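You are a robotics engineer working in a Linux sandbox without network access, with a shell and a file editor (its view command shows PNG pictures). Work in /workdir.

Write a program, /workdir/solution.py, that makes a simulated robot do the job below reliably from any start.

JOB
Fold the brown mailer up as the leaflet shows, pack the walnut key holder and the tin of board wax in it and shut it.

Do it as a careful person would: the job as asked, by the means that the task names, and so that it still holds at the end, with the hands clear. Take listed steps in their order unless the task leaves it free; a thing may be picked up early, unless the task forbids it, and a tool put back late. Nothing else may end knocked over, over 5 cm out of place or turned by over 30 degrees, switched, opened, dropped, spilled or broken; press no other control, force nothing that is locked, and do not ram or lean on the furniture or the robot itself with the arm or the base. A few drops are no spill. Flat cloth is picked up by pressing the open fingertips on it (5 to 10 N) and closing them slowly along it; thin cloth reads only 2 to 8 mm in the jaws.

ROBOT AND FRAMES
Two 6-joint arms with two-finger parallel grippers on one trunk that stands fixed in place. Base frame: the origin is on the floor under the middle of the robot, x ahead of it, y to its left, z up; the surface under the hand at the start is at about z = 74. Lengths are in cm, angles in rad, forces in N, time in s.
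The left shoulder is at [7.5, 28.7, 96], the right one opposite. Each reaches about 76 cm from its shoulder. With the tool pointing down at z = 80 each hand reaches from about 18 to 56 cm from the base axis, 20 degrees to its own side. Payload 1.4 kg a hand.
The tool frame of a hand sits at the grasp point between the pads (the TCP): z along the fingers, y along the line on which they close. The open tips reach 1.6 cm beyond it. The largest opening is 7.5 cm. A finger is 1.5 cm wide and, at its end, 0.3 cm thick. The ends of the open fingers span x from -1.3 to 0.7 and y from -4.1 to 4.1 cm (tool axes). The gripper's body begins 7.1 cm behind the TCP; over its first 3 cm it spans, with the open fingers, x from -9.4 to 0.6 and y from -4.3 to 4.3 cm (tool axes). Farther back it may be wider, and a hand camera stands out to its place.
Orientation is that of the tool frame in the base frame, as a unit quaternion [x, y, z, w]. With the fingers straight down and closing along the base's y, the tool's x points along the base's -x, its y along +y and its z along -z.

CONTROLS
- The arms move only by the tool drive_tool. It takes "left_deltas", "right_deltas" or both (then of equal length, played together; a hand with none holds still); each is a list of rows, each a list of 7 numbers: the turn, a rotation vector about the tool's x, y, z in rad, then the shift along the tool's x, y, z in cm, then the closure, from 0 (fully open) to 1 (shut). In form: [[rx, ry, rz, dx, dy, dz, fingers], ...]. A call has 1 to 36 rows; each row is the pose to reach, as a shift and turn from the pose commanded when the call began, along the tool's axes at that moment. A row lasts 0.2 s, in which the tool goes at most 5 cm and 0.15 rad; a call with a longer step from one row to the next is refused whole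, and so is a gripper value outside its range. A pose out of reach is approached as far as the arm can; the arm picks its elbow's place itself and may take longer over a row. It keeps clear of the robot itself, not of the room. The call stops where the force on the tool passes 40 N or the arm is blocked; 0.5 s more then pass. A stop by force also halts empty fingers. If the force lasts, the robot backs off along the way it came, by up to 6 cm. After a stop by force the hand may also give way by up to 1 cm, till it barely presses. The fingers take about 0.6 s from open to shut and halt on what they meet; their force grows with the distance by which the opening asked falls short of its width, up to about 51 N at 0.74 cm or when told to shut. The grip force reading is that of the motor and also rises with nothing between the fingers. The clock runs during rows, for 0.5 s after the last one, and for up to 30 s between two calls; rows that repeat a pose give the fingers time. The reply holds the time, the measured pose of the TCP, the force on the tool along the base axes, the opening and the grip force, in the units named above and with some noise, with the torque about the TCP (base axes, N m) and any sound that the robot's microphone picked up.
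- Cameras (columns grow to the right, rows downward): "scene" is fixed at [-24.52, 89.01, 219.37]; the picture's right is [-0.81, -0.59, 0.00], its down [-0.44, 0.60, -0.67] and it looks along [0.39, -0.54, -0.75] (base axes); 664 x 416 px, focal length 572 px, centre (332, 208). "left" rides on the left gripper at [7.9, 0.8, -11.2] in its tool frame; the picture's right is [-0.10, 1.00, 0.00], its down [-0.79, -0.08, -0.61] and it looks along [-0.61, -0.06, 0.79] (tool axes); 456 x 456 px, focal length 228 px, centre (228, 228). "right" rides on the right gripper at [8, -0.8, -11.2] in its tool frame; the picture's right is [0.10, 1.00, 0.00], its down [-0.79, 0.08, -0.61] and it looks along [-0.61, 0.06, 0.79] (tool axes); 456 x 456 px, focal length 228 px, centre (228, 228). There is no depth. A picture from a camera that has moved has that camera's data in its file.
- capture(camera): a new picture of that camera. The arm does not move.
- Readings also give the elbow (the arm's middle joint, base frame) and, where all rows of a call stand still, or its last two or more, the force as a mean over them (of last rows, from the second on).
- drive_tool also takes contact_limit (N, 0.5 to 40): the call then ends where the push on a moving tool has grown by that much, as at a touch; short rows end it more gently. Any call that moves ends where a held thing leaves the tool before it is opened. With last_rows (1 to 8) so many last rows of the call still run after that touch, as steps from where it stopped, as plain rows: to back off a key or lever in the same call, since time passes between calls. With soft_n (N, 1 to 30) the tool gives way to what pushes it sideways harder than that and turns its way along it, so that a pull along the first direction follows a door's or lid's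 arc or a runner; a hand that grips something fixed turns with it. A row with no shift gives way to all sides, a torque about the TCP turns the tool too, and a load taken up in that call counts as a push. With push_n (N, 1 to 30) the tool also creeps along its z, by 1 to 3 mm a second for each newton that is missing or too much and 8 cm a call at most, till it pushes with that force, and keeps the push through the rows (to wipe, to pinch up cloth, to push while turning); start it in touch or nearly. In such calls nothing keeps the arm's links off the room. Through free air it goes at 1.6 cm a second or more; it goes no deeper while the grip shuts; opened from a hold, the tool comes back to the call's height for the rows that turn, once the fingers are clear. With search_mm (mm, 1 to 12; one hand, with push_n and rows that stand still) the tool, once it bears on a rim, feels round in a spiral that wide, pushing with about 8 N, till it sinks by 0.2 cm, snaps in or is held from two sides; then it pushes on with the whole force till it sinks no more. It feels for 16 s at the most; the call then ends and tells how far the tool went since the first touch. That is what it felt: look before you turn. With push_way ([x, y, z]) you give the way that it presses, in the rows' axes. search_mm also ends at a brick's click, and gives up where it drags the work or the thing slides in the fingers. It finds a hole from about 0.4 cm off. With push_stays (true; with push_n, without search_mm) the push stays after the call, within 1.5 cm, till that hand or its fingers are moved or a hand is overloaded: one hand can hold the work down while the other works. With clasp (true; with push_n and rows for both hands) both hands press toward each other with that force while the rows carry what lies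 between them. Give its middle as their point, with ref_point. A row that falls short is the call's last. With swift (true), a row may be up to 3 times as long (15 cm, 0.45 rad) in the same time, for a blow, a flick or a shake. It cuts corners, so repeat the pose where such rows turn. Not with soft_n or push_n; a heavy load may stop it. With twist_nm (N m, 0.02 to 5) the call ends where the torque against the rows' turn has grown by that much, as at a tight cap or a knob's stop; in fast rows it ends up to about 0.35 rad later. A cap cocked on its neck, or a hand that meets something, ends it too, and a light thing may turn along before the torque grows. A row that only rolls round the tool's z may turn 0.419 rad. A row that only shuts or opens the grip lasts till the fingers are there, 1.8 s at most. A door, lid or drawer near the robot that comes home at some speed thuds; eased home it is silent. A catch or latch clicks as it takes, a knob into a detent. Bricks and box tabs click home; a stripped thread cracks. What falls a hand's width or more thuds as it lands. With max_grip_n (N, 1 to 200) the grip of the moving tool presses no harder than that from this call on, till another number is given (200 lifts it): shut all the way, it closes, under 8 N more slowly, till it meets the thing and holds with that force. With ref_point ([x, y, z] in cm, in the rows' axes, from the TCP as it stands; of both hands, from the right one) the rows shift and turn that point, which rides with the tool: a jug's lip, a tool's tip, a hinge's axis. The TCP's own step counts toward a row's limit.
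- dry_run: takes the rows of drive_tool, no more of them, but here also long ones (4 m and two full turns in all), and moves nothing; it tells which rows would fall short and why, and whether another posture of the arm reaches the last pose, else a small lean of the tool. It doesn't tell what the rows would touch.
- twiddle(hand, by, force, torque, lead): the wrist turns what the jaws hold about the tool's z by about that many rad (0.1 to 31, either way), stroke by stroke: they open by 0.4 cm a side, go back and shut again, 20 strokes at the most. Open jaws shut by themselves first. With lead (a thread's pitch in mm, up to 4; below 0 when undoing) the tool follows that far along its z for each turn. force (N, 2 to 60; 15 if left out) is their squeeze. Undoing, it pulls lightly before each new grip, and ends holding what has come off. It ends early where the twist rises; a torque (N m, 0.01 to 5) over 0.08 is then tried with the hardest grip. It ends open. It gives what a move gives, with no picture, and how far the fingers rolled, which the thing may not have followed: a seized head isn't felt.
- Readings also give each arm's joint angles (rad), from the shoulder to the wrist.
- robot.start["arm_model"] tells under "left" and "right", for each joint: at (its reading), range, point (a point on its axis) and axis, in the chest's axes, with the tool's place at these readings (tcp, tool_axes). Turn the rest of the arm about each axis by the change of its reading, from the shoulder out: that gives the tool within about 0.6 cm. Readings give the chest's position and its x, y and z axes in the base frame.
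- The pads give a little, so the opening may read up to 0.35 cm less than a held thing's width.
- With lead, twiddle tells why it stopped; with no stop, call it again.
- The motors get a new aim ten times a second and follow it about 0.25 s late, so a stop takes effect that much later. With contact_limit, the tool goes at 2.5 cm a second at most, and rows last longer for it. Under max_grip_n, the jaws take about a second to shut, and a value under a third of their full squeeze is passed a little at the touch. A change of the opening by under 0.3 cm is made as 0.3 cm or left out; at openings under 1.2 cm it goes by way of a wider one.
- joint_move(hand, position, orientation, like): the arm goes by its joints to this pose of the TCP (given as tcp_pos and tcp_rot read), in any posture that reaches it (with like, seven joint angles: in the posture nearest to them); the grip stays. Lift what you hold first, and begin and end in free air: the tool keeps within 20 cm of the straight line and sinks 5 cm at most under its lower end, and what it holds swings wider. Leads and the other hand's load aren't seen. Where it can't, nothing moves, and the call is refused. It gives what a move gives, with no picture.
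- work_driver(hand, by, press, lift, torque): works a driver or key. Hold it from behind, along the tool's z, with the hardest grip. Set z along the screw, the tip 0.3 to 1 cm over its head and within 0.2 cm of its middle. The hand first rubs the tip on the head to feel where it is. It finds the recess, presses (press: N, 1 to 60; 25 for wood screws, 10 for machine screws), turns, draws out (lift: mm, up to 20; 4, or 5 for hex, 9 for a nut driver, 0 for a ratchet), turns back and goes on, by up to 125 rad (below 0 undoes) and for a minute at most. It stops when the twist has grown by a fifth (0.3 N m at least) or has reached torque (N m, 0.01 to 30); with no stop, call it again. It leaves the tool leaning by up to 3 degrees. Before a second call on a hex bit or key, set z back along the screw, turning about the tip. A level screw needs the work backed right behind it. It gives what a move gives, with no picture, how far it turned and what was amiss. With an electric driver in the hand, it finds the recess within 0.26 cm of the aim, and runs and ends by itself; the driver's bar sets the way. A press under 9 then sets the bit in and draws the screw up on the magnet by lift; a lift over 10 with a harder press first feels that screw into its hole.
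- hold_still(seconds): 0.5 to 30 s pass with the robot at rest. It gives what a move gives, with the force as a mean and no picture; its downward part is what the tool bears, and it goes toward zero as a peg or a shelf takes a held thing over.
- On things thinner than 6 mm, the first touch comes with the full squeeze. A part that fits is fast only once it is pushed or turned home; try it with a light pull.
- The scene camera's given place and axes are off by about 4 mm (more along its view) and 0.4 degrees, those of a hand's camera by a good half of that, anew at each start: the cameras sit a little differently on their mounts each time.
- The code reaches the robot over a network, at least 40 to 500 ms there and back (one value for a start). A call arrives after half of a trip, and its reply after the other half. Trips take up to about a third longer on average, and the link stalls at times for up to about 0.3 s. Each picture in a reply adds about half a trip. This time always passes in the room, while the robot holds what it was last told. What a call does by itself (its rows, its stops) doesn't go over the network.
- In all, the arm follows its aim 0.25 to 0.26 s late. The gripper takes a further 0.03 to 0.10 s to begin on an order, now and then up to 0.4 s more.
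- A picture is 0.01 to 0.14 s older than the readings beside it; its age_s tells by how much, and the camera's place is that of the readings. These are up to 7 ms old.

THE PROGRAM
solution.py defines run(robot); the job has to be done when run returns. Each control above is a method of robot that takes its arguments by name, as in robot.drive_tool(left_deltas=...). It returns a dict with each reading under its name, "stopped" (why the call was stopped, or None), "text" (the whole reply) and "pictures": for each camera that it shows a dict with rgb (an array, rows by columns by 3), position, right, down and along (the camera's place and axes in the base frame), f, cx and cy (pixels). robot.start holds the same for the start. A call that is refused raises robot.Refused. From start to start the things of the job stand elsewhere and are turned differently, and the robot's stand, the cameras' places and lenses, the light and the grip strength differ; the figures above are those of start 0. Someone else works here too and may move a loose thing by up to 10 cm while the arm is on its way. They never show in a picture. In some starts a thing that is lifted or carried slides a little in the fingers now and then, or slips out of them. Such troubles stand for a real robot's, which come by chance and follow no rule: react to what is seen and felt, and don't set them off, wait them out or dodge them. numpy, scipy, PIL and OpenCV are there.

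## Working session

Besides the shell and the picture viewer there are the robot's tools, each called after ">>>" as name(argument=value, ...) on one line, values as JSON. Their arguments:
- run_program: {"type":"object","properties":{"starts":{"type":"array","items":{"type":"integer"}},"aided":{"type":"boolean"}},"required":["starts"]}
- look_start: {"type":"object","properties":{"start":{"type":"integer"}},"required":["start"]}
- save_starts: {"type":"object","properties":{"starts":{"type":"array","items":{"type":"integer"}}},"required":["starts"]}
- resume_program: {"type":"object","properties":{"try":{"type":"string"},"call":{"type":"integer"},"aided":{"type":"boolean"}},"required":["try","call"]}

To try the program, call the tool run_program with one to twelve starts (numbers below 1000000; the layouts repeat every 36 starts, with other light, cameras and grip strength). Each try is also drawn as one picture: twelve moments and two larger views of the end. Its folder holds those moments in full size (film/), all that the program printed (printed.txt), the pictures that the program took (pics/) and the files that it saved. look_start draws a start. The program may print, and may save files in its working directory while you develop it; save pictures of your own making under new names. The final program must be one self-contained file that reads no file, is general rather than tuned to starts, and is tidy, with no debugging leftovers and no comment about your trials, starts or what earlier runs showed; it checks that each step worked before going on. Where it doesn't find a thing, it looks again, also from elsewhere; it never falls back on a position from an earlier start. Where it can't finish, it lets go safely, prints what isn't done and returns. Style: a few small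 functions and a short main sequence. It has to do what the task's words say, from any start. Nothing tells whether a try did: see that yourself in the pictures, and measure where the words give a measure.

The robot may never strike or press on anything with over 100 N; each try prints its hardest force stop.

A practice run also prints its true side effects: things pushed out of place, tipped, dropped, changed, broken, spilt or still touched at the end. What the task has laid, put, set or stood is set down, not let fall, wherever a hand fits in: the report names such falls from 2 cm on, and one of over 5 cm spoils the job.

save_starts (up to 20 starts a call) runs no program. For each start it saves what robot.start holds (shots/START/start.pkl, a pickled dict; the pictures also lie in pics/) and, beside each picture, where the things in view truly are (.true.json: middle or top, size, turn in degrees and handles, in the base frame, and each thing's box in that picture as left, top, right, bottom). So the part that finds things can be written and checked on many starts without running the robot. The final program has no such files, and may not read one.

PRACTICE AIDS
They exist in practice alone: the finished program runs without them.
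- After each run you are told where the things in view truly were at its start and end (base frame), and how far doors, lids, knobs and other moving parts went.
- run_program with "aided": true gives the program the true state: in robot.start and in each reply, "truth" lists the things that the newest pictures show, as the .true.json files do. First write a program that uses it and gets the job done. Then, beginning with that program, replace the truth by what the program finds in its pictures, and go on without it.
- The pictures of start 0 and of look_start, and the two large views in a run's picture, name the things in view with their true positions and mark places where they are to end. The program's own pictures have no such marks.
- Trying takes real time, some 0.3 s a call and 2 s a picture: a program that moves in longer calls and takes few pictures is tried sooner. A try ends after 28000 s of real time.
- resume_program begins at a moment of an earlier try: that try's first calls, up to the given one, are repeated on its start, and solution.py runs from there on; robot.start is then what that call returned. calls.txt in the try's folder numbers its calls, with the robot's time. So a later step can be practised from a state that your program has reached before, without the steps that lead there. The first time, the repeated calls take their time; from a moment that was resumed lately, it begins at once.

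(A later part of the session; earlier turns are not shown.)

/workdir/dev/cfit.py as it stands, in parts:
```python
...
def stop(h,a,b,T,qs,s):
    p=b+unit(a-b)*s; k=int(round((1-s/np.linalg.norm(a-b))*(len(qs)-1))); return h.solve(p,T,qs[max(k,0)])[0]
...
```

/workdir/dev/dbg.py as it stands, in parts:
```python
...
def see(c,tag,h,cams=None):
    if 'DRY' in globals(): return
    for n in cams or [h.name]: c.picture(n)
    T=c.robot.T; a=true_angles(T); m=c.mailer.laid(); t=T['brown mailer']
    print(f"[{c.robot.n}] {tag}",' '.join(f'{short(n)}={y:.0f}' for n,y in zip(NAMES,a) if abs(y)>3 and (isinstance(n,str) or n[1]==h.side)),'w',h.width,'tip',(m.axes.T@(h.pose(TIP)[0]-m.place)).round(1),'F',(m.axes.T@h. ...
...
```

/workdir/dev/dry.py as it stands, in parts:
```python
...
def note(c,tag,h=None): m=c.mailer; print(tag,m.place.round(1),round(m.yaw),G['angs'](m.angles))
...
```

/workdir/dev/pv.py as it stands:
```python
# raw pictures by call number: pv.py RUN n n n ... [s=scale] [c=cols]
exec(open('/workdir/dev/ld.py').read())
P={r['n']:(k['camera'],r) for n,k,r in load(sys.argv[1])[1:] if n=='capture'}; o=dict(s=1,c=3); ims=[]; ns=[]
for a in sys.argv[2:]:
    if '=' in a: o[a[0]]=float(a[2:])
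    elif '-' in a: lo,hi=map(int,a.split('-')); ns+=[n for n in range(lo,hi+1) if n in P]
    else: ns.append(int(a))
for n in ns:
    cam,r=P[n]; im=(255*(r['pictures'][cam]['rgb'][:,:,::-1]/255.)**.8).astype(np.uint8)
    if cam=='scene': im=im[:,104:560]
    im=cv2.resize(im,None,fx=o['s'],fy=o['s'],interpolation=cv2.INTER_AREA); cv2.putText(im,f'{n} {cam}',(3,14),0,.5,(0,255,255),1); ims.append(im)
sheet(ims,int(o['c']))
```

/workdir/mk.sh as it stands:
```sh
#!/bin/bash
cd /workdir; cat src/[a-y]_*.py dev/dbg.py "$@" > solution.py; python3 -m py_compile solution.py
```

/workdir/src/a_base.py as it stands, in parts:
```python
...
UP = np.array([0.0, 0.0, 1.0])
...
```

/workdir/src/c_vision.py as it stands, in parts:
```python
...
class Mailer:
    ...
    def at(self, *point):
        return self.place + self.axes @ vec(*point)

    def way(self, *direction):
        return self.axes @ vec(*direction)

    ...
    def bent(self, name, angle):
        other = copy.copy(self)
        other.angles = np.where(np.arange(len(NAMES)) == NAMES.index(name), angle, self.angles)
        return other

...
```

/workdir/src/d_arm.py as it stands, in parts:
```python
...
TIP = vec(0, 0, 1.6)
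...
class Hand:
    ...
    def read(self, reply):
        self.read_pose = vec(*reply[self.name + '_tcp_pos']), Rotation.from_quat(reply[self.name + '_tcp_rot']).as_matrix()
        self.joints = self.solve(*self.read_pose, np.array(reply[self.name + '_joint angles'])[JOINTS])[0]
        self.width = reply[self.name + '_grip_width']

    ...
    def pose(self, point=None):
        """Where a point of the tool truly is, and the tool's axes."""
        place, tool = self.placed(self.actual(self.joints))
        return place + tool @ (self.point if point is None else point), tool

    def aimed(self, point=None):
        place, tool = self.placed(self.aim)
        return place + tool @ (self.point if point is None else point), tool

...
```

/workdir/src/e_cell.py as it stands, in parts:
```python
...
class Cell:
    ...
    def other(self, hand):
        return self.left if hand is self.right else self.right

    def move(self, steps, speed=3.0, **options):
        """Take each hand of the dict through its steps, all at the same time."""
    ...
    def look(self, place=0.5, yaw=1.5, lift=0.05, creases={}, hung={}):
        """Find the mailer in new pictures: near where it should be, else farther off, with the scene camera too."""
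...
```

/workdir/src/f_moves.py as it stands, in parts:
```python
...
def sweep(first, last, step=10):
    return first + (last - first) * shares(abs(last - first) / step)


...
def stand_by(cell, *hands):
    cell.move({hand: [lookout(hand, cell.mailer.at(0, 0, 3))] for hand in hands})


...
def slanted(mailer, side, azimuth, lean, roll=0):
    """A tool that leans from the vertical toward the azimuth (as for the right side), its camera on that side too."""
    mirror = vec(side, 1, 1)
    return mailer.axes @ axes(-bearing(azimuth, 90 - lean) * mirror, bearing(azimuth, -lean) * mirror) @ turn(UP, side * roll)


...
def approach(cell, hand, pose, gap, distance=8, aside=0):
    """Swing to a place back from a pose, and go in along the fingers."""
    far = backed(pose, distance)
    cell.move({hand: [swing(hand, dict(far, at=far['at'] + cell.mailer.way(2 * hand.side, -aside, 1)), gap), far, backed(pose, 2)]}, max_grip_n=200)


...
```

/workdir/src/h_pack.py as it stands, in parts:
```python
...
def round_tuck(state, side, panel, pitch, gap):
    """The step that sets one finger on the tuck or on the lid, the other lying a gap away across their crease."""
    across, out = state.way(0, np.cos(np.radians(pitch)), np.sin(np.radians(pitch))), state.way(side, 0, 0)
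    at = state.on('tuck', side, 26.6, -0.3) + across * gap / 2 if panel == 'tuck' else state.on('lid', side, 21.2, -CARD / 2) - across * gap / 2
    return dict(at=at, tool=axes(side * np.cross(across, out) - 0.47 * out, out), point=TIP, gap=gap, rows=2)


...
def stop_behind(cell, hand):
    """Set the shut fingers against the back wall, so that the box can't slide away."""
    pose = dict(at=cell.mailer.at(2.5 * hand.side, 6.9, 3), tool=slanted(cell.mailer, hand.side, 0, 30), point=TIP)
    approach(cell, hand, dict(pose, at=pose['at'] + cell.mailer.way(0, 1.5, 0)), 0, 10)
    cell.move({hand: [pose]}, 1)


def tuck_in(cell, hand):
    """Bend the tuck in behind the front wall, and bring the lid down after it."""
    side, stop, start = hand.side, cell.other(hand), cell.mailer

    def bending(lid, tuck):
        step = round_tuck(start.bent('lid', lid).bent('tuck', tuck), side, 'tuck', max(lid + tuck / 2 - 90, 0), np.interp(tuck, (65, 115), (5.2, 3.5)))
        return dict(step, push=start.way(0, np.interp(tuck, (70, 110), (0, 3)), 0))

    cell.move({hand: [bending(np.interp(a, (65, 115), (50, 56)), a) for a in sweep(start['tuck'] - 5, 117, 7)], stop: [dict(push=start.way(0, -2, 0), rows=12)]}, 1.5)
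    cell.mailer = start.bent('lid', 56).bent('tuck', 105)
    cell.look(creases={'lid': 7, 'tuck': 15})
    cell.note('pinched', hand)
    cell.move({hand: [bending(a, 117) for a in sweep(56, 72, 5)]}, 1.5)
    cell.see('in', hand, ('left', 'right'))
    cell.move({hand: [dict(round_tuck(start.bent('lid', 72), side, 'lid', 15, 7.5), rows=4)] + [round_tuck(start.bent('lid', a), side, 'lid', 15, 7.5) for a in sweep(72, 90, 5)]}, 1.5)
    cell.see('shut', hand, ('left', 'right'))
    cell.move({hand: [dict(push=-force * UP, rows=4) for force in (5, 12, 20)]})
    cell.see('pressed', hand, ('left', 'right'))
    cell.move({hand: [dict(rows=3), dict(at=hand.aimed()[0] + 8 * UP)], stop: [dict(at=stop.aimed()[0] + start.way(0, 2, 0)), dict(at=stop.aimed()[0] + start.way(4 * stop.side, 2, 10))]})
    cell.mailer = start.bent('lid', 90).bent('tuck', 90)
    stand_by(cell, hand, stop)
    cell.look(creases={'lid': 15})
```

```bash
cd /workdir; cat src/c_vision.py src/c_wares.py; cat dev/d.sh; cat dev/dry.py | head -80
```

```text
class View:
    """A picture and the pose of the camera that took it."""

    def __init__(self, picture):
        self.rgb = cv2.GaussianBlur(picture['rgb'].astype(np.float32), (0, 0), 0.7)
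        self.eye, self.axes = camera_pose(picture)
        self.focal, self.centre = picture['f'], vec(picture['cx'], picture['cy']) - 0.5
        red, green, blue = np.moveaxis(self.rgb, 2, 0)
        chroma = (red - blue) / (red + blue + 8)
        tan = (chroma > 0.16) & (green > 0.7 * red)
        card = np.median(chroma[tan]) if tan.sum() > 500 else 0.28
        table = np.median(chroma[chroma < -0.06]) if (chroma < -0.06).sum() > 500 else card - 0.5
        self.tan = (chroma - table) / (card - table)
        self.light = np.log(red + green + blue + 12)

    def project(self, points):
        local = (points - self.eye) @ self.axes
        return self.centre + self.focal * local[..., :2] / np.maximum(local[..., 2:], 0.5), local[..., 2]

    def rays(self, pixels):
        return np.concatenate([(pixels - self.centre) / self.focal, np.ones_like(pixels[..., :1])], -1) @ self.axes.T

    @staticmethod
    def sample(image, pixels):
        return cv2.remap(image, pixels.astype(np.float32), None, cv2.INTER_LINEAR, borderValue=(np.nan,) * 3)


def fingertip_pixel(view, guess):
    """The top of the dark finger near this pixel, or None where it doesn't stand out."""
    corner = np.int32(guess) - (12, 10)
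    patch = np.exp(cv2.resize(view.light[corner[1]:corner[1] + 28, corner[0]:corner[0] + 25], None, fx=4, fy=4, interpolation=cv2.INTER_CUBIC))
    finger, ground = np.percentile(patch[-24:], 20), np.median(patch[:40])
    rows, columns = np.nonzero(patch < (finger + ground) / 2)
    if ground > 1.4 * finger and rows.min() > 2:
        return corner + (vec(columns[rows < rows.min() + 12].mean(), rows.min()) - 1.5) / 4


def camera_pose(picture):
    return vec(*picture['position']), Rotation.from_matrix(np.column_stack([picture[k] for k in ('right', 'down', 'along')])).as_matrix()


def carriers():
    """For each panel, which creases carry it."""
    table = np.eye(len(NAMES), dtype=bool)
    for i, name in enumerate(NAMES[1:], 1):
        table[i] |= table[NAMES.index(PANELS[name][0])]
    return table[:, 1:]


CARRIERS = carriers()


class Mailer:
    """Where the mailer's floor is and how far each crease is bent."""

    def __init__(self, x, y, yaw):
        self.place, self.axes, self.angles = vec(x, y, TABLE + CARD / 2), turn(UP, yaw), np.zeros(len(NAMES))

    def at(self, *point):
        return self.place + self.axes @ vec(*point)

    def way(self, *direction):
        return self.axes @ vec(*direction)

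    def poses(self):
        turns, shifts = panel_poses(self.angles)
        return self.axes @ turns, self.place + shifts @ self.axes.T

    def __getitem__(self, name):
        return self.angles[NAMES.index(name)]

    @property
    def yaw(self):
        return np.degrees(np.arctan2(self.axes[1, 0], self.axes[0, 0]))

    def frame(self, name):
        """The turn and shift that bring a panel from its flat place to where it is."""
        return [part[NAMES.index(name)] for part in self.poses()]

    def on(self, name, *flat):
        spin, shift = self.frame(name)
        return spin @ vec(*flat) + shift

    def moved(self, shift=0.0, spin=np.eye(3), about=None):
        other, about = copy.copy(self), self.place if about is None else about
        other.place, other.axes = about + spin @ (self.place - about) + shift, spin @ self.axes
        return other

    def bent(self, name, angle):
        other = copy.copy(self)
        other.angles = np.where(np.arange(len(NAMES)) == NAMES.index(name), angle, self.angles)
        return other

    def hinge(self, name):
        """A point of a panel's crease, and the axis about which it folds."""
        _, point, way, _ = PANELS[name]
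        return self.on(name, *point, 0), self.frame(name)[0] @ np.cross(vec(*way, 0), UP)

    def hung(self, name, angle):
        """With a crease bent to this angle by a swing of the floor, not of the panel."""
        point, axis = self.hinge(name)
        return self.bent(name, angle).moved(spin=turn(axis, self[name] - angle), about=point)

    def laid(self, *pose):
        """Flat on the table, where it is or at this x, y and yaw."""
        other = Mailer(*(pose or (*self.place[:2], self.yaw)))
        other.angles = self.angles
        return other

    def shift(self, step):
        self.place, self.axes = self.place + step[:3], rot(step[3:6]) @ self.axes
        self.angles = self.angles + np.degrees(np.r_[0, step[6:]])

    def edges(self, view, margin=-4):
        """The outline points that the view should show: place, pixel, outward pixel normal, panel, card behind."""
        turns, shifts = poses = self.poses()
        frames = turns[EDGE_PANEL]
        points = np.einsum('nij,nj->ni', frames, EDGE_POINT) + shifts[EDGE_PANEL]
        outward, face = np.einsum('nij,nj->ni', frames, EDGE_NORMAL), frames[:, :, 2]
        sight = points - view.eye
        across = np.cross(sight, np.cross(face, outward))
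        across *= np.sign(np.sum(across * outward, 1))[:, None] / np.linalg.norm(across, axis=1)[:, None]
        rim = points + CARD / 2 * face * np.sign(np.sum(across * face, 1))[:, None]
        pixels, depth = view.project(rim)
        along = view.project(rim + 0.01 * np.cross(face, outward))[0] - pixels
        normals = along[:, ::-1] * (1, -1) / (np.linalg.norm(along, axis=1)[:, None] + 1e-12)
        normals *= np.sign(np.sum(normals * (view.project(rim + 0.01 * across)[0] - pixels), 1))[:, None]
        seen = (~EDGE_CREASE | (np.abs(self.angles[EDGE_PANEL]) > 40)) & (depth > 3) & (pixels > -margin).all(1) & (pixels < vec(*view.tan.shape[::-1]) - 1 + margin).all(1)
        keep = np.flatnonzero(seen)
        reach = first_hit(poses, view.eye, sight[keep] - 0.1 * outward[keep])[1]
        keep = keep[reach > 1 - 0.4 / depth[keep]]
        behind = first_hit(poses, view.eye, view.rays(pixels[keep] + 2 * normals[keep]))[0] >= 0
        return rim[keep], pixels[keep], normals[keep], EDGE_PANEL[keep], behind

    def support(self, view):
        """How well the view bears this outline out."""
        _, pixels, normals, _, behind = self.edges(view)
        if not len(pixels):
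            return 0
        plain = np.abs(view.sample(view.tan, (pixels - 3 * normals)[None])[0] - 0.5) > 0.22
        return np.sum(edge_scores(view, pixels, normals, behind, 5).max(1).clip(0, 1) * np.where(behind, 0.5, 1) - 0.2 * plain)

    def flanks(self, view, width, margin=-4):
        """Points just inside and just outside of the mailer's silhouette."""
        points, pixels, normals, _, behind = self.edges(view, margin)
        depth = view.project(points)[1][:, None]
        return [(view.eye + depth * view.rays(pixels + side * normals * np.maximum(width * view.focal / depth, 2.5)))[~behind] for side in (-1, 1)]

    def agreement(self, view):
        """How many points of the silhouette the view bears out, and how many it contradicts."""
        inner, outer = self.flanks(view, 0.25)
        if not len(inner):
            return vec(0, 0)
        inside, outside = (view.sample(view.tan, view.project(points)[0][None])[0] for points in (inner, outer))
        x, y, _ = (view.eye + (outer - view.eye) * (TABLE - view.eye[2]) / np.minimum(outer[:, 2:] - view.eye[2], -0.01)).T
        return vec(np.sum((inside > 0.7) & (outside < 0.33)), np.sum((inside < 0.33) | ((outside > 0.8) & (np.abs(x - 58) < 24) & (np.abs(y) < 52))))

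    def sought(self, views, reach, spin, step):
        """The mailer, shifted and turned on the table to where the views show its silhouette."""
        offsets = np.arange(-reach, reach + step, step)
        shifts = np.stack(np.meshgrid(offsets, offsets, 0), -1).reshape(-1, 1, 3)
        spins, flanks, scores = np.arange(-spin, spin + 1, 3 * step), [self.flanks(view, 0.8 * step, 400) for view in views], []
        for degrees in spins:
            scores.append(np.zeros(len(shifts)))
            for view, sides in zip(views, flanks):
                if len(sides[0]) > 3:
                    inside, outside = (view.sample(view.tan, view.project((points[::3] - self.place) @ turn(UP, -degrees) + self.place + shifts)[0]) for points in sides)
                    scores[-1] += np.sum((inside > 0.7) & (outside < 0.33), 1) - np.sum(inside < 0.33, 1)
        best = np.unravel_index(np.argmax(scores), np.shape(scores))
        return self.moved(shifts[best[1], 0], turn(UP, spins[best[0]]))

    def slopes(self, view, points, normals, panels):
        """How fast the points' pixels move along their normals with the mailer's state, and with the camera's pose."""
        turns, shifts = self.poses()
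        local = (points - view.eye) @ view.axes
        grad = np.column_stack([normals, -np.sum(normals * local[:, :2], 1) / local[:, 2]]) * view.focal / local[:, 2:] @ view.axes.T
        creases = list(PANELS.values())[1:]
        hinge = np.einsum('pij,pj->pi', turns[1:], [vec(*c[1], 0) for c in creases]) + shifts[1:]
        axis = np.einsum('pij,pj->pi', turns[1:], [np.cross(vec(*c[2], 0), UP) for c in creases])
        bend = np.einsum('npi,ni->np', np.cross(axis, points[:, None] - hinge), grad) * CARRIERS[panels]
        return np.hstack([grad, np.cross(points - self.place, grad), bend]), -np.hstack([grad, np.cross(points - view.eye, grad)])


def edge_scores(view, pixels, normals, behind, span):
    """How much each offset along the normals looks like the edge of a panel."""
    spots = pixels[:, None] + np.arange(-span - 3, span + 4)[:, None] * normals[:, None]
    tan, light = view.sample(view.tan, spots), view.sample(view.light, spots)
    inside, outside = tan[:, :-6], np.minimum(tan[:, 6:], tan[:, 5:-1])
    on_table = (tan[:, 2:-4] - tan[:, 4:-2]) * 2.5 * (inside > 0.7) * (outside < 0.33)
    on_card = np.abs(light[:, 2:-4] - light[:, 4:-2]) * 8 * (inside > 0.75) * (tan[:, 6:] > 0.75)
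    return np.nan_to_num(np.where(behind[:, None], on_card, on_table)).clip(0)


def best_offsets(scores, spread):
    span = scores.shape[1] // 2
    peak = np.zeros_like(scores)
    peak[:, 1:-1] = np.minimum(scores, 1)[:, 1:-1] * (scores[:, 1:-1] >= np.maximum(scores[:, :-2], scores[:, 2:]))
    best = (peak * np.exp(-0.5 * (np.arange(-span, span + 1) / spread[:, None]) ** 2)).argmax(1).clip(1, 2 * span - 1)
    rows = np.arange(len(best))
    low, mid, high = (scores[rows, best + k] for k in (-1, 0, 1))
    offset = best - span + 0.5 * (low - high) / np.minimum(low - 2 * mid + high, -1e-6)
    return offset, (peak[rows, best] > 0.3) & (np.abs(offset) < 2.5 * spread)


TOP_VIEW = np.stack(np.meshgrid(np.arange(12, 80, 0.2), np.arange(-70, 80, 0.2), TABLE), -1)[:, :, 0]
ITEM_HEIGHT = 1.8


class Item:
    """A thing to be packed: the size and height of its coloured patch, a test for that colour, and where it was seen."""

    def __init__(self, name, width, size, level, coloured):
        self.name, self.width, self.size, self.level, self.coloured = name, width, vec(*size), level, coloured
        self.place, self.yaw = None, 0.0

    def spotted(self, view):
        """Take the item's place from the view, if that shows all of it."""
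        red, green, blue = np.moveaxis(np.log(view.rgb + 4), 2, 0)
        warm, pink = red - blue, red + blue - 2 * green
        table = warm <= np.percentile(warm, 20)
        patch = self.coloured(warm - np.median(warm[table]), pink - np.median(pink[table])).astype(np.float32)
        mask = np.uint8(view.sample(patch, view.project(TOP_VIEW + self.level * UP)[0]) > 0.5)
        mask = cv2.morphologyEx(cv2.morphologyEx(mask, cv2.MORPH_CLOSE, np.ones((7, 7))), cv2.MORPH_OPEN, np.ones((5, 5)))
        for outline in sorted(cv2.findContours(mask, cv2.RETR_EXTERNAL, cv2.CHAIN_APPROX_NONE)[0], key=cv2.contourArea, reverse=True):
            middle, sides, yaw = cv2.minAreaRect(TOP_VIEW[outline[:, 0, 1], outline[:, 0, 0], :2].astype(np.float32))
            excess = np.sort(sides)[::-1] - self.size
            if np.all((excess > -0.7) & (excess < 2.3)) and cv2.contourArea(outline) * 0.04 > 0.65 * np.prod(sides):
                self.place, self.yaw, self.sides = vec(*middle, TABLE), yaw + 90 * (sides[0] < sides[1]), sides
                return True
        return False


def wares():
    """The key holder by its red-brown wood, and the tin by its green label."""
    return (Item('key holder', 4.2, (12, 4.2), 0.9, lambda warm, pink: (warm > 0.35) & (pink > 0.03)),
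            Item('tin', 5.4, (4.7, 4.7), 1.8, lambda warm, pink: (warm < 0.55) & (pink < -0.2)))
#!/bin/bash
cd /workdir; python3 dev/dry.py ${1:-9} | grep -v '^[a-z]\|^  [a-z]' | cut -c1-170 | sed 's/\(== [a-z_]*\).*/\1/'
# kinematic dry run of solution.py: python3 dev/dry.py START
import sys,pickle,json,glob,os,traceback,numpy as np
from scipy.spatial.transform import Rotation
s=sys.argv[1]; G={}
exec(compile(open('/workdir/solution.py').read(),'solution.py','exec'),G); exec(open('/workdir/dev/hull.py').read(),G)
st=pickle.load(open(f'/workdir/shots/{s}/start.pkl','rb'))
st['truth']=[t for f in glob.glob(f'/workdir/shots/{s}/pics/*.true.json') for t in json.load(open(f))['things']]
coll=G['coll']; C=G['Cell']; TIP=G['TIP']; clock=[0,0]; seen=set()
def move(c,steps,speed=3.0,**k):
    plans={}
    for h,way in steps.items():
        A=[]; cmd=h.command; h.command=lambda q,p,A=A,cmd=cmd:(A.append((q,h.gap)),cmd(q,p))[1]
        try: rows=h.plan(way,speed)
        finally: del h.command
        h.deltas(rows); plans[h]=A
    st=[f for f in traceback.extract_stack() if f.filename=='solution.py' and f.name not in('run','<dictcomp>')]
    W={}; n=max(map(len,plans.values())); clock[0]+=.9+.2*n; pts=G['cloud'](c.mailer) if c.mailer else None
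    def keep(k,v,t=''):
        if v<W.get(k,(99,))[0]: W[k]=(v,t)
    for i in range(n):
        Q={h:(plans[h][min(i,len(plans[h])-1)] if h in plans else (h.aim,h.gap)) for h in c.hands.values()}
        S={h:coll.spheres(h,*Q[h]) for h in Q}; keep('arms',coll.arm_gap(*S.values())-1)
        for h in Q:
            at,R=h.placed(Q[h][0]); at=at+R@TIP; N=h.name[0]
            if h in plans: keep(N+' body',coll.body_gap(S[h])-1); keep(N+' table',G['table_gap'](h,at,R,Q[h][1])-1); keep(N+' joint',G['margin'](h,Q[h][0])*10)
            if pts is not None and not any(f.name=='carry' for f in st):
                g,t=G['card_gap'](c.mailer,h,at,R,max(Q[h][1],.3),pts=pts)
                if h in plans and not(t.startswith('tip') and g>-.7): keep(N+' card',g,t)
    bad={k:v for k,v in W.items() if v[0]<.7}
    key=tuple(f.lineno for f in st)
    if bad and key not in seen: seen.add(key); print('   !!',', '.join(f'{k} {v:.1f} {t}' for k,(v,t) in bad.items()),' '.join(f'{f.name}:{f.lineno}' for f in st))
    for h in plans:
        h.joints=h.aim-(h.true_joints(h.aim)-h.aim); h.sent_joints=h.joints; h.width=max(h.gap,.27) if k.get('max_grip_n',200)>20 else 6.3
class Fake: Refused=Exception; start=st
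def look(c,*a,**k):
    clock[1]+=2; f=sys._getframe(1)
    if f.f_code.co_name=='push_over': c.mailer=c.mailer.bent(f.f_locals['panel'],f.f_locals['sprung'])
C.look=look; C.move=move; C.fit=lambda *a,**k:100; C.find_fingertips=lambda *a:0; C.picture=lambda *a:clock.__setitem__(1,clock[1]+1)
def note(c,tag,h=None): m=c.mailer; print(tag,m.place.round(1),round(m.yaw),G['angs'](m.angles))
C.note=note; G['holds']=lambda *a:True; G['Item'].spotted=lambda s,v:setattr(s,'sides',0) or True; G['Log'].save=lambda s:0; G['DRY']=True
G['run'](Fake()); print('dry time %.0f s, %d pictures'%tuple(clock))
```

```bash
cd /workdir; ls runs | tail -5; ls runs/062_start9 runs/062_start9/film; cut -c1-260 runs/062_start9/printed.txt | tail -20; cat dev/rs.py; cat dev/hull.py
```

```text
058_start9
059_start9
060_start9
061_start9
062_start9
runs/062_start9:
calls.txt
ck.pkl
film
film.png
fits.pkl
log.pkl
pics
printed.txt
solution.py

runs/062_start9/film:
00_470s.png
01_499s.png
02_527s.png
03_557s.png
04_589s.png
05_622s.png
06_622s.png
07_655s.png
08_656s.png
09_693s.png
10_699s.png
11_717s.png
[316] clamped: [42.7  4.   0.3] -113 t0 true [42.9  3.9  0.1] -113 t0 q[342  10] front=87/89 back=91/90 Rfe=77/90 Rbe=87/90 Ro=90/90 Rt=92/93 Ri=87/86 Lfe=78/90 Lbe=83/90 Lo=89/90 Lt=90/93 Li=90/86 | tip [-4.3  5.3 14.9] F [ 1. -0. -6.] w 0.2
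[319] 90 front=89 back=91 Rfe=90 Rbe=90 Ro=90 Rt=93 Ri=86 Rw=75 w 5.85 tip [ 8.1  3.8 12.2] F [-3. -0. -2.] [42.7, 4.1, 74.1] -115.0
[321] shut front=89 back=91 Rfe=90 Rbe=90 Ro=90 Rt=93 Ri=86 Rw=172 w 0.51 tip [ 6.   4.9 11.8] F [-4.  1. -1.] [42.8, 4.6, 74.2] -113.0
[327] == wing_r: [42.5  4.8  0.2] -113 t0 true [42.8  4.6  0.1] -113 t0 q[400  16] front=87/89 back=91/91 Rfe=77/90 Rbe=87/90 Ro=90/90 Rt=92/93 Ri=86/86 Rw=96/96 Lfe=78/90 Lbe=83/90 Lo=89/90 Lt=90/93 Li=90/86
[339] clamped: [42.9  4.7  0.2] -67 t1 true [43.3  4.4  0.1] -68 t0 q[228   8] front=87/90 back=91/91 Rfe=77/90 Rbe=87/90 Ro=90/90 Rt=93/93 Ri=86/86 Rw=96/96 Lfe=78/90 Lbe=83/90 Lo=89/90 Lt=91/93 Li=89/86 | tip [ 4.1  5.  15.4] F [-2.  1. -8.] w 0.2
[342] 90 front=90 back=91 lid=4 Lfe=90 Lbe=90 Lo=90 Lt=93 Li=86 Lw=78 w 5.92 tip [-8.   3.6 12.7] F [ 3. -0. -0.] [43.3, 4.3, 74.1] -67.0
[344] shut front=90 back=91 Lfe=90 Lbe=90 Lo=90 Lt=93 Li=86 Lw=172 w 0.65 tip [-5.6  5.1 12.5] F [3. 0. 0.] [43.4, 4.2, 74.2] -68.0
[350] == wing_l: [43.1  4.5  0.2] -68 t1 true [43.4  4.2  0.1] -68 t0 q[449   3] front=87/90 back=91/91 Rfe=77/90 Rbe=87/90 Ro=90/90 Rt=94/93 Ri=85/86 Rw=96/96 Lfe=78/90 Lbe=83/90 Lo=89/90 Lt=91/93 Li=89/86 Lw=95/96
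[373] bent front=90 back=90 lid=-6 tuck=97 Lfe=90 Lbe=90 Lo=90 Lt=93 Li=86 Lw=96 w 0.2 tip [-1.2  6.6 17.6] F [ 2.  5. -1.] [43.8, 5.4, 74.4] -86.0
[380] == tuck: [43.4  5.6  0.3] -86 t1 true [43.7  5.4  0.3] -86 t1 q[241   4] front=92/90 back=90/90 tuck=54/51 Rfe=78/90 Rbe=87/90 Ro=91/90 Rt=95/93 Ri=85/86 Rw=95/96 Lfe=78/90 Lbe=83/90 Lo=89/90 Lt=91/93 Li=89/86 Lw=96/96
[384] lowered: [42.3  5.3  0.3] -84 t1 true [42.8  5.1  0.1] -85 t0 q[248  30] front=91/90 back=90/90 lid=50/49 tuck=47/66 Rfe=78/90 Rbe=87/90 Ro=90/90 Rt=95/93 Ri=85/86 Rw=95/96 Lfe=78/90 Lbe=84/90 Lo=89/90 Lt=91/93 Li=89/86 Lw=96/96 | tip [-1.  -1.4 12.9] F 
[388] pinched: [44.5  5.3  0.2] -85 t1 true [45.   5.   0.1] -86 t0 q[313 102] front=89/90 back=92/90 lid=58/59 tuck=97/69 Rfe=78/90 Rbe=86/90 Ro=90/90 Rt=95/93 Ri=85/86 Rw=95/96 Lfe=78/90 Lbe=84/90 Lo=87/90 Lt=91/93 Li=89/86 Lw=95/96 | tip [-1.1 -5.2 11.1] F 
[391] in front=90 back=90 lid=75 tuck=68 Lfe=90 Lbe=90 Lo=90 Lt=93 Li=86 Lw=96 w 3.26 tip [-0.7 -4.   8.2] F [-0.  0.  0.] [47.2, 4.9, 74.1] -86.0
[394] shut front=90 back=91 lid=86 tuck=50 Lfe=90 Lbe=90 Lo=90 Lt=93 Li=86 Lw=96 w 7.51 tip [-0.6 -6.4  6.1] F [ 2.  1. -5.] [47.0, 4.9, 74.1] -86.0
[397] pressed front=91 back=91 lid=87 tuck=29 Lfe=90 Lbe=90 Lo=90 Lt=93 Li=86 Lw=96 w 7.51 tip [-0.7 -6.3  5.7] F [  1.   0. -23.] [47.0, 4.9, 74.1] -86.0
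[401] == lid: [46.6  5.3  0.2] -85 t1 true [47.   4.9  0.1] -86 t0 q[327 104] front=89/91 back=92/91 lid=80/53 tuck=89/40 Rfe=78/90 Rbe=86/90 Ro=90/90 Rt=95/93 Ri=85/86 Rw=95/96 Lfe=79/90 Lbe=83/90 Lo=87/90 Lt=91/93 Li=89/86 Lw=95/96
# append a checkpoint to solution.py: rs.py RUN NAME
import sys,glob,pickle,zlib,base64
d=sorted(glob.glob(f'/workdir/runs/{sys.argv[1]}*'))[-1]; n,s=pickle.load(open(d+'/ck.pkl','rb'))[sys.argv[2]]
open('/workdir/solution.py','a').write(f'\nRESUME={base64.b85encode(zlib.compress(pickle.dumps((sys.argv[2],n,s))))!r}\n'); print('resume',d.split('/')[-1],'call',n)
# clearance of a hand from the card, the table, the robot; needs ld.py loaded
from scipy.spatial import ConvexHull
import sys; sys.path.insert(0,'/workdir/dev'); import coll
def _pl(v): return np.unique(ConvexHull(np.array(v,float)).equations.round(5),axis=0)
_F=[[(x,t,1.6) for x in(-.6,.6) for t in(0,.3)]+[(x,t,-2.5) for x in(-4.5,.6) for t in(0,1.)],
    [(x,t,-2.5) for x in(-4.5,.6) for t in(0,1.)]+[(x,t,z) for x in(-10.2,.6) for t in(.2,2.3) for z in(-5.3,-7.1)]]
_B=[[(x,y,z) for x in(-9.4,.6) for y in(-4.3,4.3) for z in(-7.1,-10.1)],
    [(-4.3+3*np.cos(a),3*np.sin(a),z) for a in np.arange(8)*np.pi/4 for z in(-10,-22)]]
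_FP,_BP=[_pl(v) for v in _F],[_pl(v) for v in _B]
_g=np.stack(np.meshgrid(np.arange(-23,23.1,.5),np.arange(-12.1,29.3,.5)),-1).reshape(-1,2); _i=panel_at(_g)
CP=np.vstack([np.c_[_g[_i>=0],np.zeros((_i>=0).sum())],EDGE_POINT]); CI=np.r_[_i[_i>=0],EDGE_PANEL]
def cloud(m):
    T,S=m.poses(); return np.einsum('nij,nj->ni',T[CI],CP[:])+S[CI]
def sd(P,E): return (P@E[:,:3].T+E[:,3]).max(1)
def card_gap(m,h,at,tool,gap,point=TIP,skip=(),pts=None):
    P=((cloud(m) if pts is None else pts)-at)@tool+point
    Q=P.copy(); Q[:,1]=np.abs(Q[:,1])-gap/2
    f=[sd(Q,E) for E in _FP]; sk=np.isin(CI,[NAMES.index(n) for n in skip])
    parts={'tip':np.where(sk,9,f[0]),'fing':np.where(sk,9,f[1]),'palm':sd(P,_BP[0]),'mot':sd(P,_BP[1]),'cam':np.linalg.norm(P-[8.7,-.8*h.side,-12.2],axis=1)-2.9}
    k=min(parts,key=lambda k:parts[k].min()); return parts[k].min()-.15,k+':'+short(NAMES[CI[parts[k].argmin()]])
def table_gap(h,at,tool,gap,point=TIP):
    V=np.array([(x,s*(t+gap/2),z) for x,t,z in _F[1] for s in(1,-1)]+_B[0]+_B[1])
    return min(((V-point)@tool.T+at)[:,2].min(),(tool@(vec(8.7,-.8*h.side,-12.2)-point)+at)[2]-2.9)-74
def margin(h,q): return np.minimum(q-h.limits[:,0],h.limits[:,1]-q).min()
def check(h,seq,other=None,skip=(),point=TIP,verbose=False):
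    """seq of (mailer, at, tool, gap) -> worst card, table, body, other arm, joint margin"""
    q=None; W=dict(card=(99,''),table=99,body=99,arm=99,joint=9)
    for m,at,tool,gap in seq:
        if q is None: q=h.posture(at,tool,point); ok=q is not None
        else: q,ok=h.reach(at-tool@point,tool,q)
        r=dict(card=card_gap(m,h,at,tool,gap,point,skip),table=table_gap(h,at,tool,gap,point),body=99,arm=99,joint=-1)
        if ok:
            S=coll.spheres(h,q,gap); r.update(body=coll.body_gap(S),joint=margin(h,q),arm=coll.arm_gap(S,other) if other else 99)
        else: q=None
        if verbose: print(show(r),q)
        W={k:min(W[k],r[k]) for k in W}
    W['q']=q; return W
def show(W): return f"card {W['card'][0]:4.1f} {W['card'][1]:10s} table {W['table']:4.1f} body {W['body']:4.1f} arm {W['arm']:4.1f} joint {W['joint']:.2f}"
def score(W): return min(W['card'][0],W['table']-1.5,W['body']-1.5,W['arm']-1.5,W['joint']*10)
_st=pickle.load(open('/workdir/shots/9/start.pkl','rb')); HL,HR=Hand(_st,'left'),Hand(_st,'right')
def gp(m,name,u,v,heading,cam):
    """fingers point along heading (deg, flat plane); cam=+1: camera to the left of the heading"""
    spin,shift=m.frame(name)
    return spin@vec(u,v,0)+shift,spin@axes(bearing(heading),bearing(heading+90*cam))
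def state(x,y,yaw,**k):
    m=Mailer(x,y,yaw)
    for n,a in k.items():
        for N in NAMES:
            if short(N)==n or (not isinstance(N,str) and short(N)[1:]==n): m=m.bent(N,a)
    return m
```

```bash
cd /workdir; python3 - <<'E'
import re
s=open('src/h_pack.py').read()
s=s.replace("""    pose = dict(at=cell.mailer.at(2.5 * hand.side, 6.9, 3), tool=slanted(cell.mailer, hand.side, 0, 30), point=TIP)
    approach(cell, hand, dict(pose, at=pose['at'] + cell.mailer.way(0, 1.5, 0)), 0, 10)
""","""    pose = dict(at=cell.mailer.at(4.5 * hand.side, 6.7, 3.5), tool=slanted(cell.mailer, hand.side, 8, 42), point=TIP)
    approach(cell, hand, dict(pose, at=pose['at'] + cell.mailer.way(0, 1.5, 0)), 0, 10)
""")
s=s.replace("dict(at=stop.aimed()[0] + start.way(4 * stop.side, 2, 10))","dict(at=stop.aimed()[0] + start.way(10 * stop.side, 2, 7))")
open('src/h_pack.py','w').write(s)
E
./mk.sh exp/f1.py; python3 dev/rs.py 062 tuck; dev/d.sh; cat dev/coll.py
```

```text
resume 062_start9 call 380
   !! l card -1.2 fing:tuck lid:1397 lower_lid:1254
   !! l card -1.0 fing:tuck lid:1397 tuck_in:1280
   !! l card -1.0 fing:tuck lid:1397 tuck_in:1282
   !! l card -1.0 fing:tuck lid:1397 tuck_in:1284
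== lid
import numpy as np
_P=np.load('/workdir/dev/coll.npy'); _T=_P[:48].reshape(-1,4); _T=_T[_T[:,3]>0]
def spheres(h,q,w=7.5):
    p,F,pv,hg=h.chain(q); T=_T.copy(); T[:4,1]-=np.sign(T[:4,1])*(7.5-w)/2
    c=p+(T[:,:3]*[1,-h.side,1])@F.T
    return np.vstack([c,pv[2],pv[2]*.67+pv[3]*.33,pv[2]*.33+pv[3]*.67,pv[3],pv[4]]),np.r_[T[:,3],_P[48:53]]
def body_gap(S):
    c,r=S; a,b=c[:,0]-_P[-5],np.maximum(_P[-4]-c[:,2],c[:,2]-_P[-3])
    return (np.hypot(np.maximum(a,0),np.maximum(b,0))+np.minimum(np.maximum(a,b),0)-r).min()
def arm_gap(A,B): return (np.linalg.norm(A[0][:,None]-B[0],axis=2)-A[1][:,None]-B[1]).min()
```

>>> resume_program(try="062_start9", call=380, aided=true)

```text
start 9: the program ran to its end; ended at 718 s after 18 calls; force stops 0; side effects: order box lid is still touched; picture: runs/063_start9/film.png
truly, at the start (base frame, cm): brown mailer middle [44.8, 1.3, 74.1], turned -76.0 degrees; walnut key holder middle [42.8, 35.0, 74.9], turned 156.0 degrees; brown mailer inside top [45.2, 1.4, 74.3], turned -76.0 degrees; tin of board wax middle [42.3, -29.7, 74.9], turned 151.0 degrees; brown mailer left front ear middle [33.3, 10.9, 74.1], turned to -0.0 degrees (shut 90.0, open 0.0); brown mailer right front ear middle [39.1, -12.6, 74.1], turned to -0.0 degrees (shut 90.0, open 0.0); brown mailer left outer wall middle [41.7, 13.9, 74.1], turned to -0.0 degrees (shut 90.0, open 0.0); brown mailer left wall top middle [40.9, 17.3, 74.1], turned to 0.0 degrees (shut 90.0, open 0.0); brown mailer left inner wall middle [40.1, 20.6, 74.1], turned to 0.0 degrees (shut 90.0, open 0.0); brown mailer front wall middle [36.1, -0.9, 74.1], turned to 0.0 degrees (shut 90.0, open 0.0); brown mailer right outer wall middle [48.0, -11.3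, 74.1], turned to -0.0 degrees (shut 90.0, open 0.0); brown mailer right wall top middle [48.8, -14.7, 74.1], turned to 0.0 degrees (shut 90.0, open 0.0); brown mailer left back ear middle [50.6, 15.2, 74.1], turned to 0.0 degrees (shut 90.0, open 0.0); brown mailer right inner wall middle [49.6, -18.1, 74.1], turned to 0.0 degrees (shut 90.0, open 0.0); brown mailer back wall middle [53.6, 3.5, 74.1], turned to -0.0 degrees (shut 90.0, open 0.0); brown mailer right back ear middle [56.4, -8.3, 74.1], turned to 0.0 degrees (shut 90.0, open 0.0)
truly, at the end (base frame, cm): brown mailer middle [43.6, 5.1, 74.1], turned -91.0 degrees; walnut key holder middle [47.1, 5.0, 75.2], turned 91.0 degrees; brown mailer inside top [44.0, 5.1, 74.3], turned -91.0 degrees; tin of board wax middle [40.8, 4.6, 75.2], turned 158.0 degrees; brown mailer tuck flap middle [38.7, 5.2, 87.9], turned to 59.6 degrees (shut 90.0, open 0.0); brown mailer lid middle [45.5, 5.1, 84.5], turned to 45.0 degrees (shut 90.0, open 0.0); brown mailer back wall middle [49.5, 5.0, 77.3], turned to 89.9 degrees (shut 90.0, open 0.0); brown mailer front wall middle [37.7, 5.3, 77.3], turned to 89.4 degrees (shut 90.0, open 0.0); brown mailer left lid wing middle [44.0, 13.6, 82.9], turned to 96.0 degrees (shut 90.0, open 0.0); brown mailer right outer wall middle [43.4, -4.7, 77.3], turned to 89.6 degrees (shut 90.0, open 0.0); brown mailer right wall top middle [43.4, -4.4, 80.4], turned to 93.0 degrees (shut 90.0, open 0.0); brown mailer right lid wing middle [43.6, -3.4, 82.9], turned to 95.6 degrees (shut 90.0, open 0.0); brown mailer left wall top middle [43.9, 14.6, 80.4], turned to 93.1 degrees (shut 90.0, open 0.0); brown mailer left inner wall middle [43.9, 14.3, 77.3], turned to 86.2 degrees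 (shut 90.0, open 0.0); brown mailer left outer wall middle [43.9, 15.0, 77.3], turned to 89.6 degrees (shut 90.0, open 0.0)
truly, parts that move: brown mailer left front ear turns from 90 (shut) to 0 (open) degrees: -0 at the start, -0 to 89.5 on the way, 89.5 at the end; brown mailer right front ear turns from 90 (shut) to 0 (open) degrees: -0 at the start, -0 to -0 on the way, -0 at the end; brown mailer left outer wall turns from 90 (shut) to 0 (open) degrees: -0 at the start, -0 to 89.6 on the way, 89.6 at the end; brown mailer left wall top turns from 90 (shut) to 0 (open) degrees: 0 at the start, 0 to 93.4 on the way, 93.1 at the end; brown mailer left inner wall turns from 90 (shut) to 0 (open) degrees: 0 at the start, 0 to 86.2 on the way, 86.2 at the end; brown mailer front wall turns from 90 (shut) to 0 (open) degrees: 0 at the start, 0 to 90.4 on the way, 89.4 at the end; brown mailer right outer wall turns from 90 (shut) to 0 (open) degrees: -0 at the start, -0 to 89.6 on the way, 89.6 at the end; brown mailer right wall top turns from 90 (shut) to 0 (open) degrees: 0 at the start, 0 to 93.2 on the way, 93 at the end
[383] lowered: [42.9  5.6  0.2] -85 t1 true [43.4  5.3  0.1] -85 t0 q[260  10] front=91/90 back=90/91 lid=48/48 tuck=57/61 Rfe=78/90 Rbe=87/90 Ro=90/90 Rt=96/93 Ri=84/86 Rw=95/96 Lfe=78/90 Lbe=84/90 Lo=89/90 Lt=91/93 Li=89/86 Lw=96/96 | tip [-0.8 -1.2 13.3] F [ 1.  0. -2.] w 7.51
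[388] pinched: [43.2  5.7  0.2] -91 t1 true [43.6  5.5  0.1] -92 t0 q[184  15] front=91/90 back=90/91 lid=60/56 tuck=98/104 Rfe=78/90 Rbe=87/90 Ro=90/90 Rt=96/93 Ri=84/86 Rw=95/96 Lfe=78/90 Lbe=84/90 Lo=89/90 Lt=91/93 Li=89/86 Lw=96/96 | tip [-1.2 -3.2 10.7] F [ 1.  5. -2.] w 3.6
[391] in front=90 back=91 lid=71 tuck=106 Lfe=90 Lbe=90 Lo=90 Lt=93 Li=86 Lw=96 w 3.6 tip [-1.3 -3.8  8.2] F [ 1.  4. -1.] [43.8, 5.6, 74.1] -94.0
[394] shut front=89 back=90 lid=56 tuck=56 Lfe=90 Lbe=90 Lo=90 Lt=93 Li=86 Lw=96 w 7.51 tip [ 0.5 -3.1  9.9] F [  7.   5. -18.] [42.9, 5.2, 74.9] -93.0
STUCK stopped in row 14 (left hand): the arm was blocked; the commanded pose is now the measured one ['lid:1397', 'tuck_in:1282', 'move:596']
[398] end: [43.2  5.7  0.2] -91 t1 true [43.6  5.1  0.1] -91 t0 q[184  15] front=91/89 back=90/90 lid=60/45 tuck=98/60 Rfe=78/90 Rbe=87/90 Ro=90/90 Rt=96/93 Ri=84/86 Rw=95/96 Lfe=78/90 Lbe=84/90 Lo=89/90 Lt=91/93 Li=89/86 Lw=96/96
```

```bash
cd /workdir; python3 dev/pv.py 063 386-398 s=0.8 c=4; ls runs/063_start9/pics | grep png
```

```text
444_left.png
445_right.png
449_left.png
450_right.png
452_left.png
453_right.png
455_left.png
456_right.png
459_left.png
460_right.png
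461_scene.png
```

View /workdir/view/a.png

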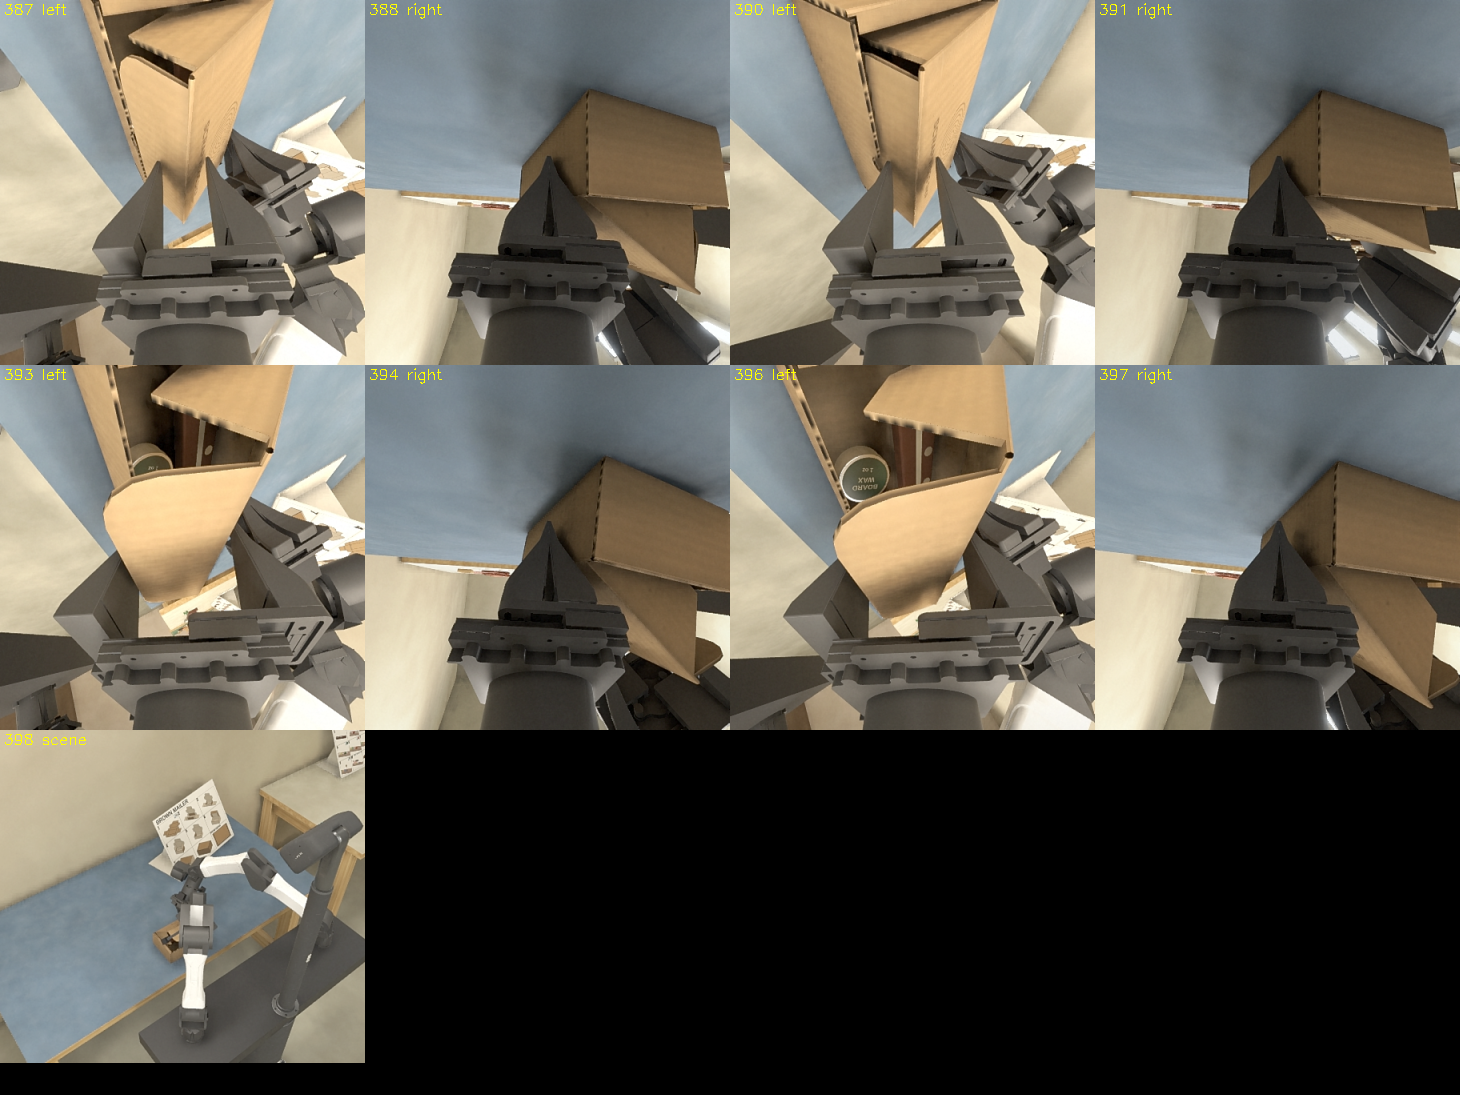

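```bash
cd /workdir; python3 - <<'E'
s=open('src/h_pack.py').read()
i=s.index("def tuck_in(")
s=s[:i]+'''def tuck_in(cell, hand):
    """Bend the tuck in behind the front wall, and bring the lid down after it."""
    side, stop = hand.side, cell.other(hand)

    def bending(lid, tuck):
        step = round_tuck(cell.mailer.bent('lid', lid).bent('tuck', tuck), side, 'tuck', max(lid + tuck / 2 - 90, 0), np.interp(tuck, (65, 115), (5.2, 3.5)))
        return dict(step, push=cell.mailer.way(0, np.interp(tuck, (70, 110), (0, 3)), 0))

    cell.move({hand: [bending(np.interp(a, (65, 115), (50, 55)), a) for a in sweep(cell.mailer['tuck'] - 5, 120, 7)], stop: [dict(push=cell.mailer.way(0, -2, 0), rows=12)]}, 1.5)
    cell.mailer = cell.mailer.bent('lid', 55).bent('tuck', 105)
    cell.look(1, 5, creases={'lid': 7, 'tuck': 15})
    cell.note('pinched', hand)
    cell.move({hand: [bending(a, 120) for a in sweep(55, 73, 5)]}, 1.5)
    cell.see('in', hand, ('left', 'right'))
    start, behind = cell.mailer, stop.aimed()[0] + cell.mailer.way(0, 2, 0)
    cell.move({hand: [dict(round_tuck(start.bent('lid', 76), side, 'lid', 27, 4.8), push=-2 * UP, rows=6)],
               stop: [dict(rows=6), dict(at=behind), dict(at=behind + start.way(10 * stop.side, 0, 7))]}, 1.5)
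    stand_by(cell, stop)
    cell.mailer = start.bent('lid', 76).bent('tuck', 100)
    cell.look(1, 3, creases={'lid': 5})
    cell.note('held', hand)
    cell.move({hand: [dict(round_tuck(cell.mailer.bent('lid', a), side, 'lid', 22, 5.2), push=-2 * UP) for a in sweep(76, 90, 5)]}, 1.5)
    cell.see('shut', hand, ('left', 'right'))
    for force in (5, 10, 16):
        cell.move({hand: [dict(push=-force * UP, rows=4)]})
        cell.see('pressed', hand, ('right',))
    cell.move({hand: [dict(rows=3), dict(at=hand.aimed()[0] + 1.5 * UP, rows=5), dict(at=hand.aimed()[0] + 8 * UP)]})
    cell.mailer = cell.mailer.bent('lid', 90).bent('tuck', 90)
    stand_by(cell, hand)
    cell.look(creases={'lid': 15})
'''
open('src/h_pack.py','w').write(s)
E
./mk.sh exp/f1.py; python3 dev/rs.py 062 tuck; dev/d.sh
```

```text
resume 062_start9 call 380
   !! l card -1.2 fing:tuck lid:1405 lower_lid:1254
   !! r card 0.7 fing:back lid:1405 tuck_in:1281
== lid
```

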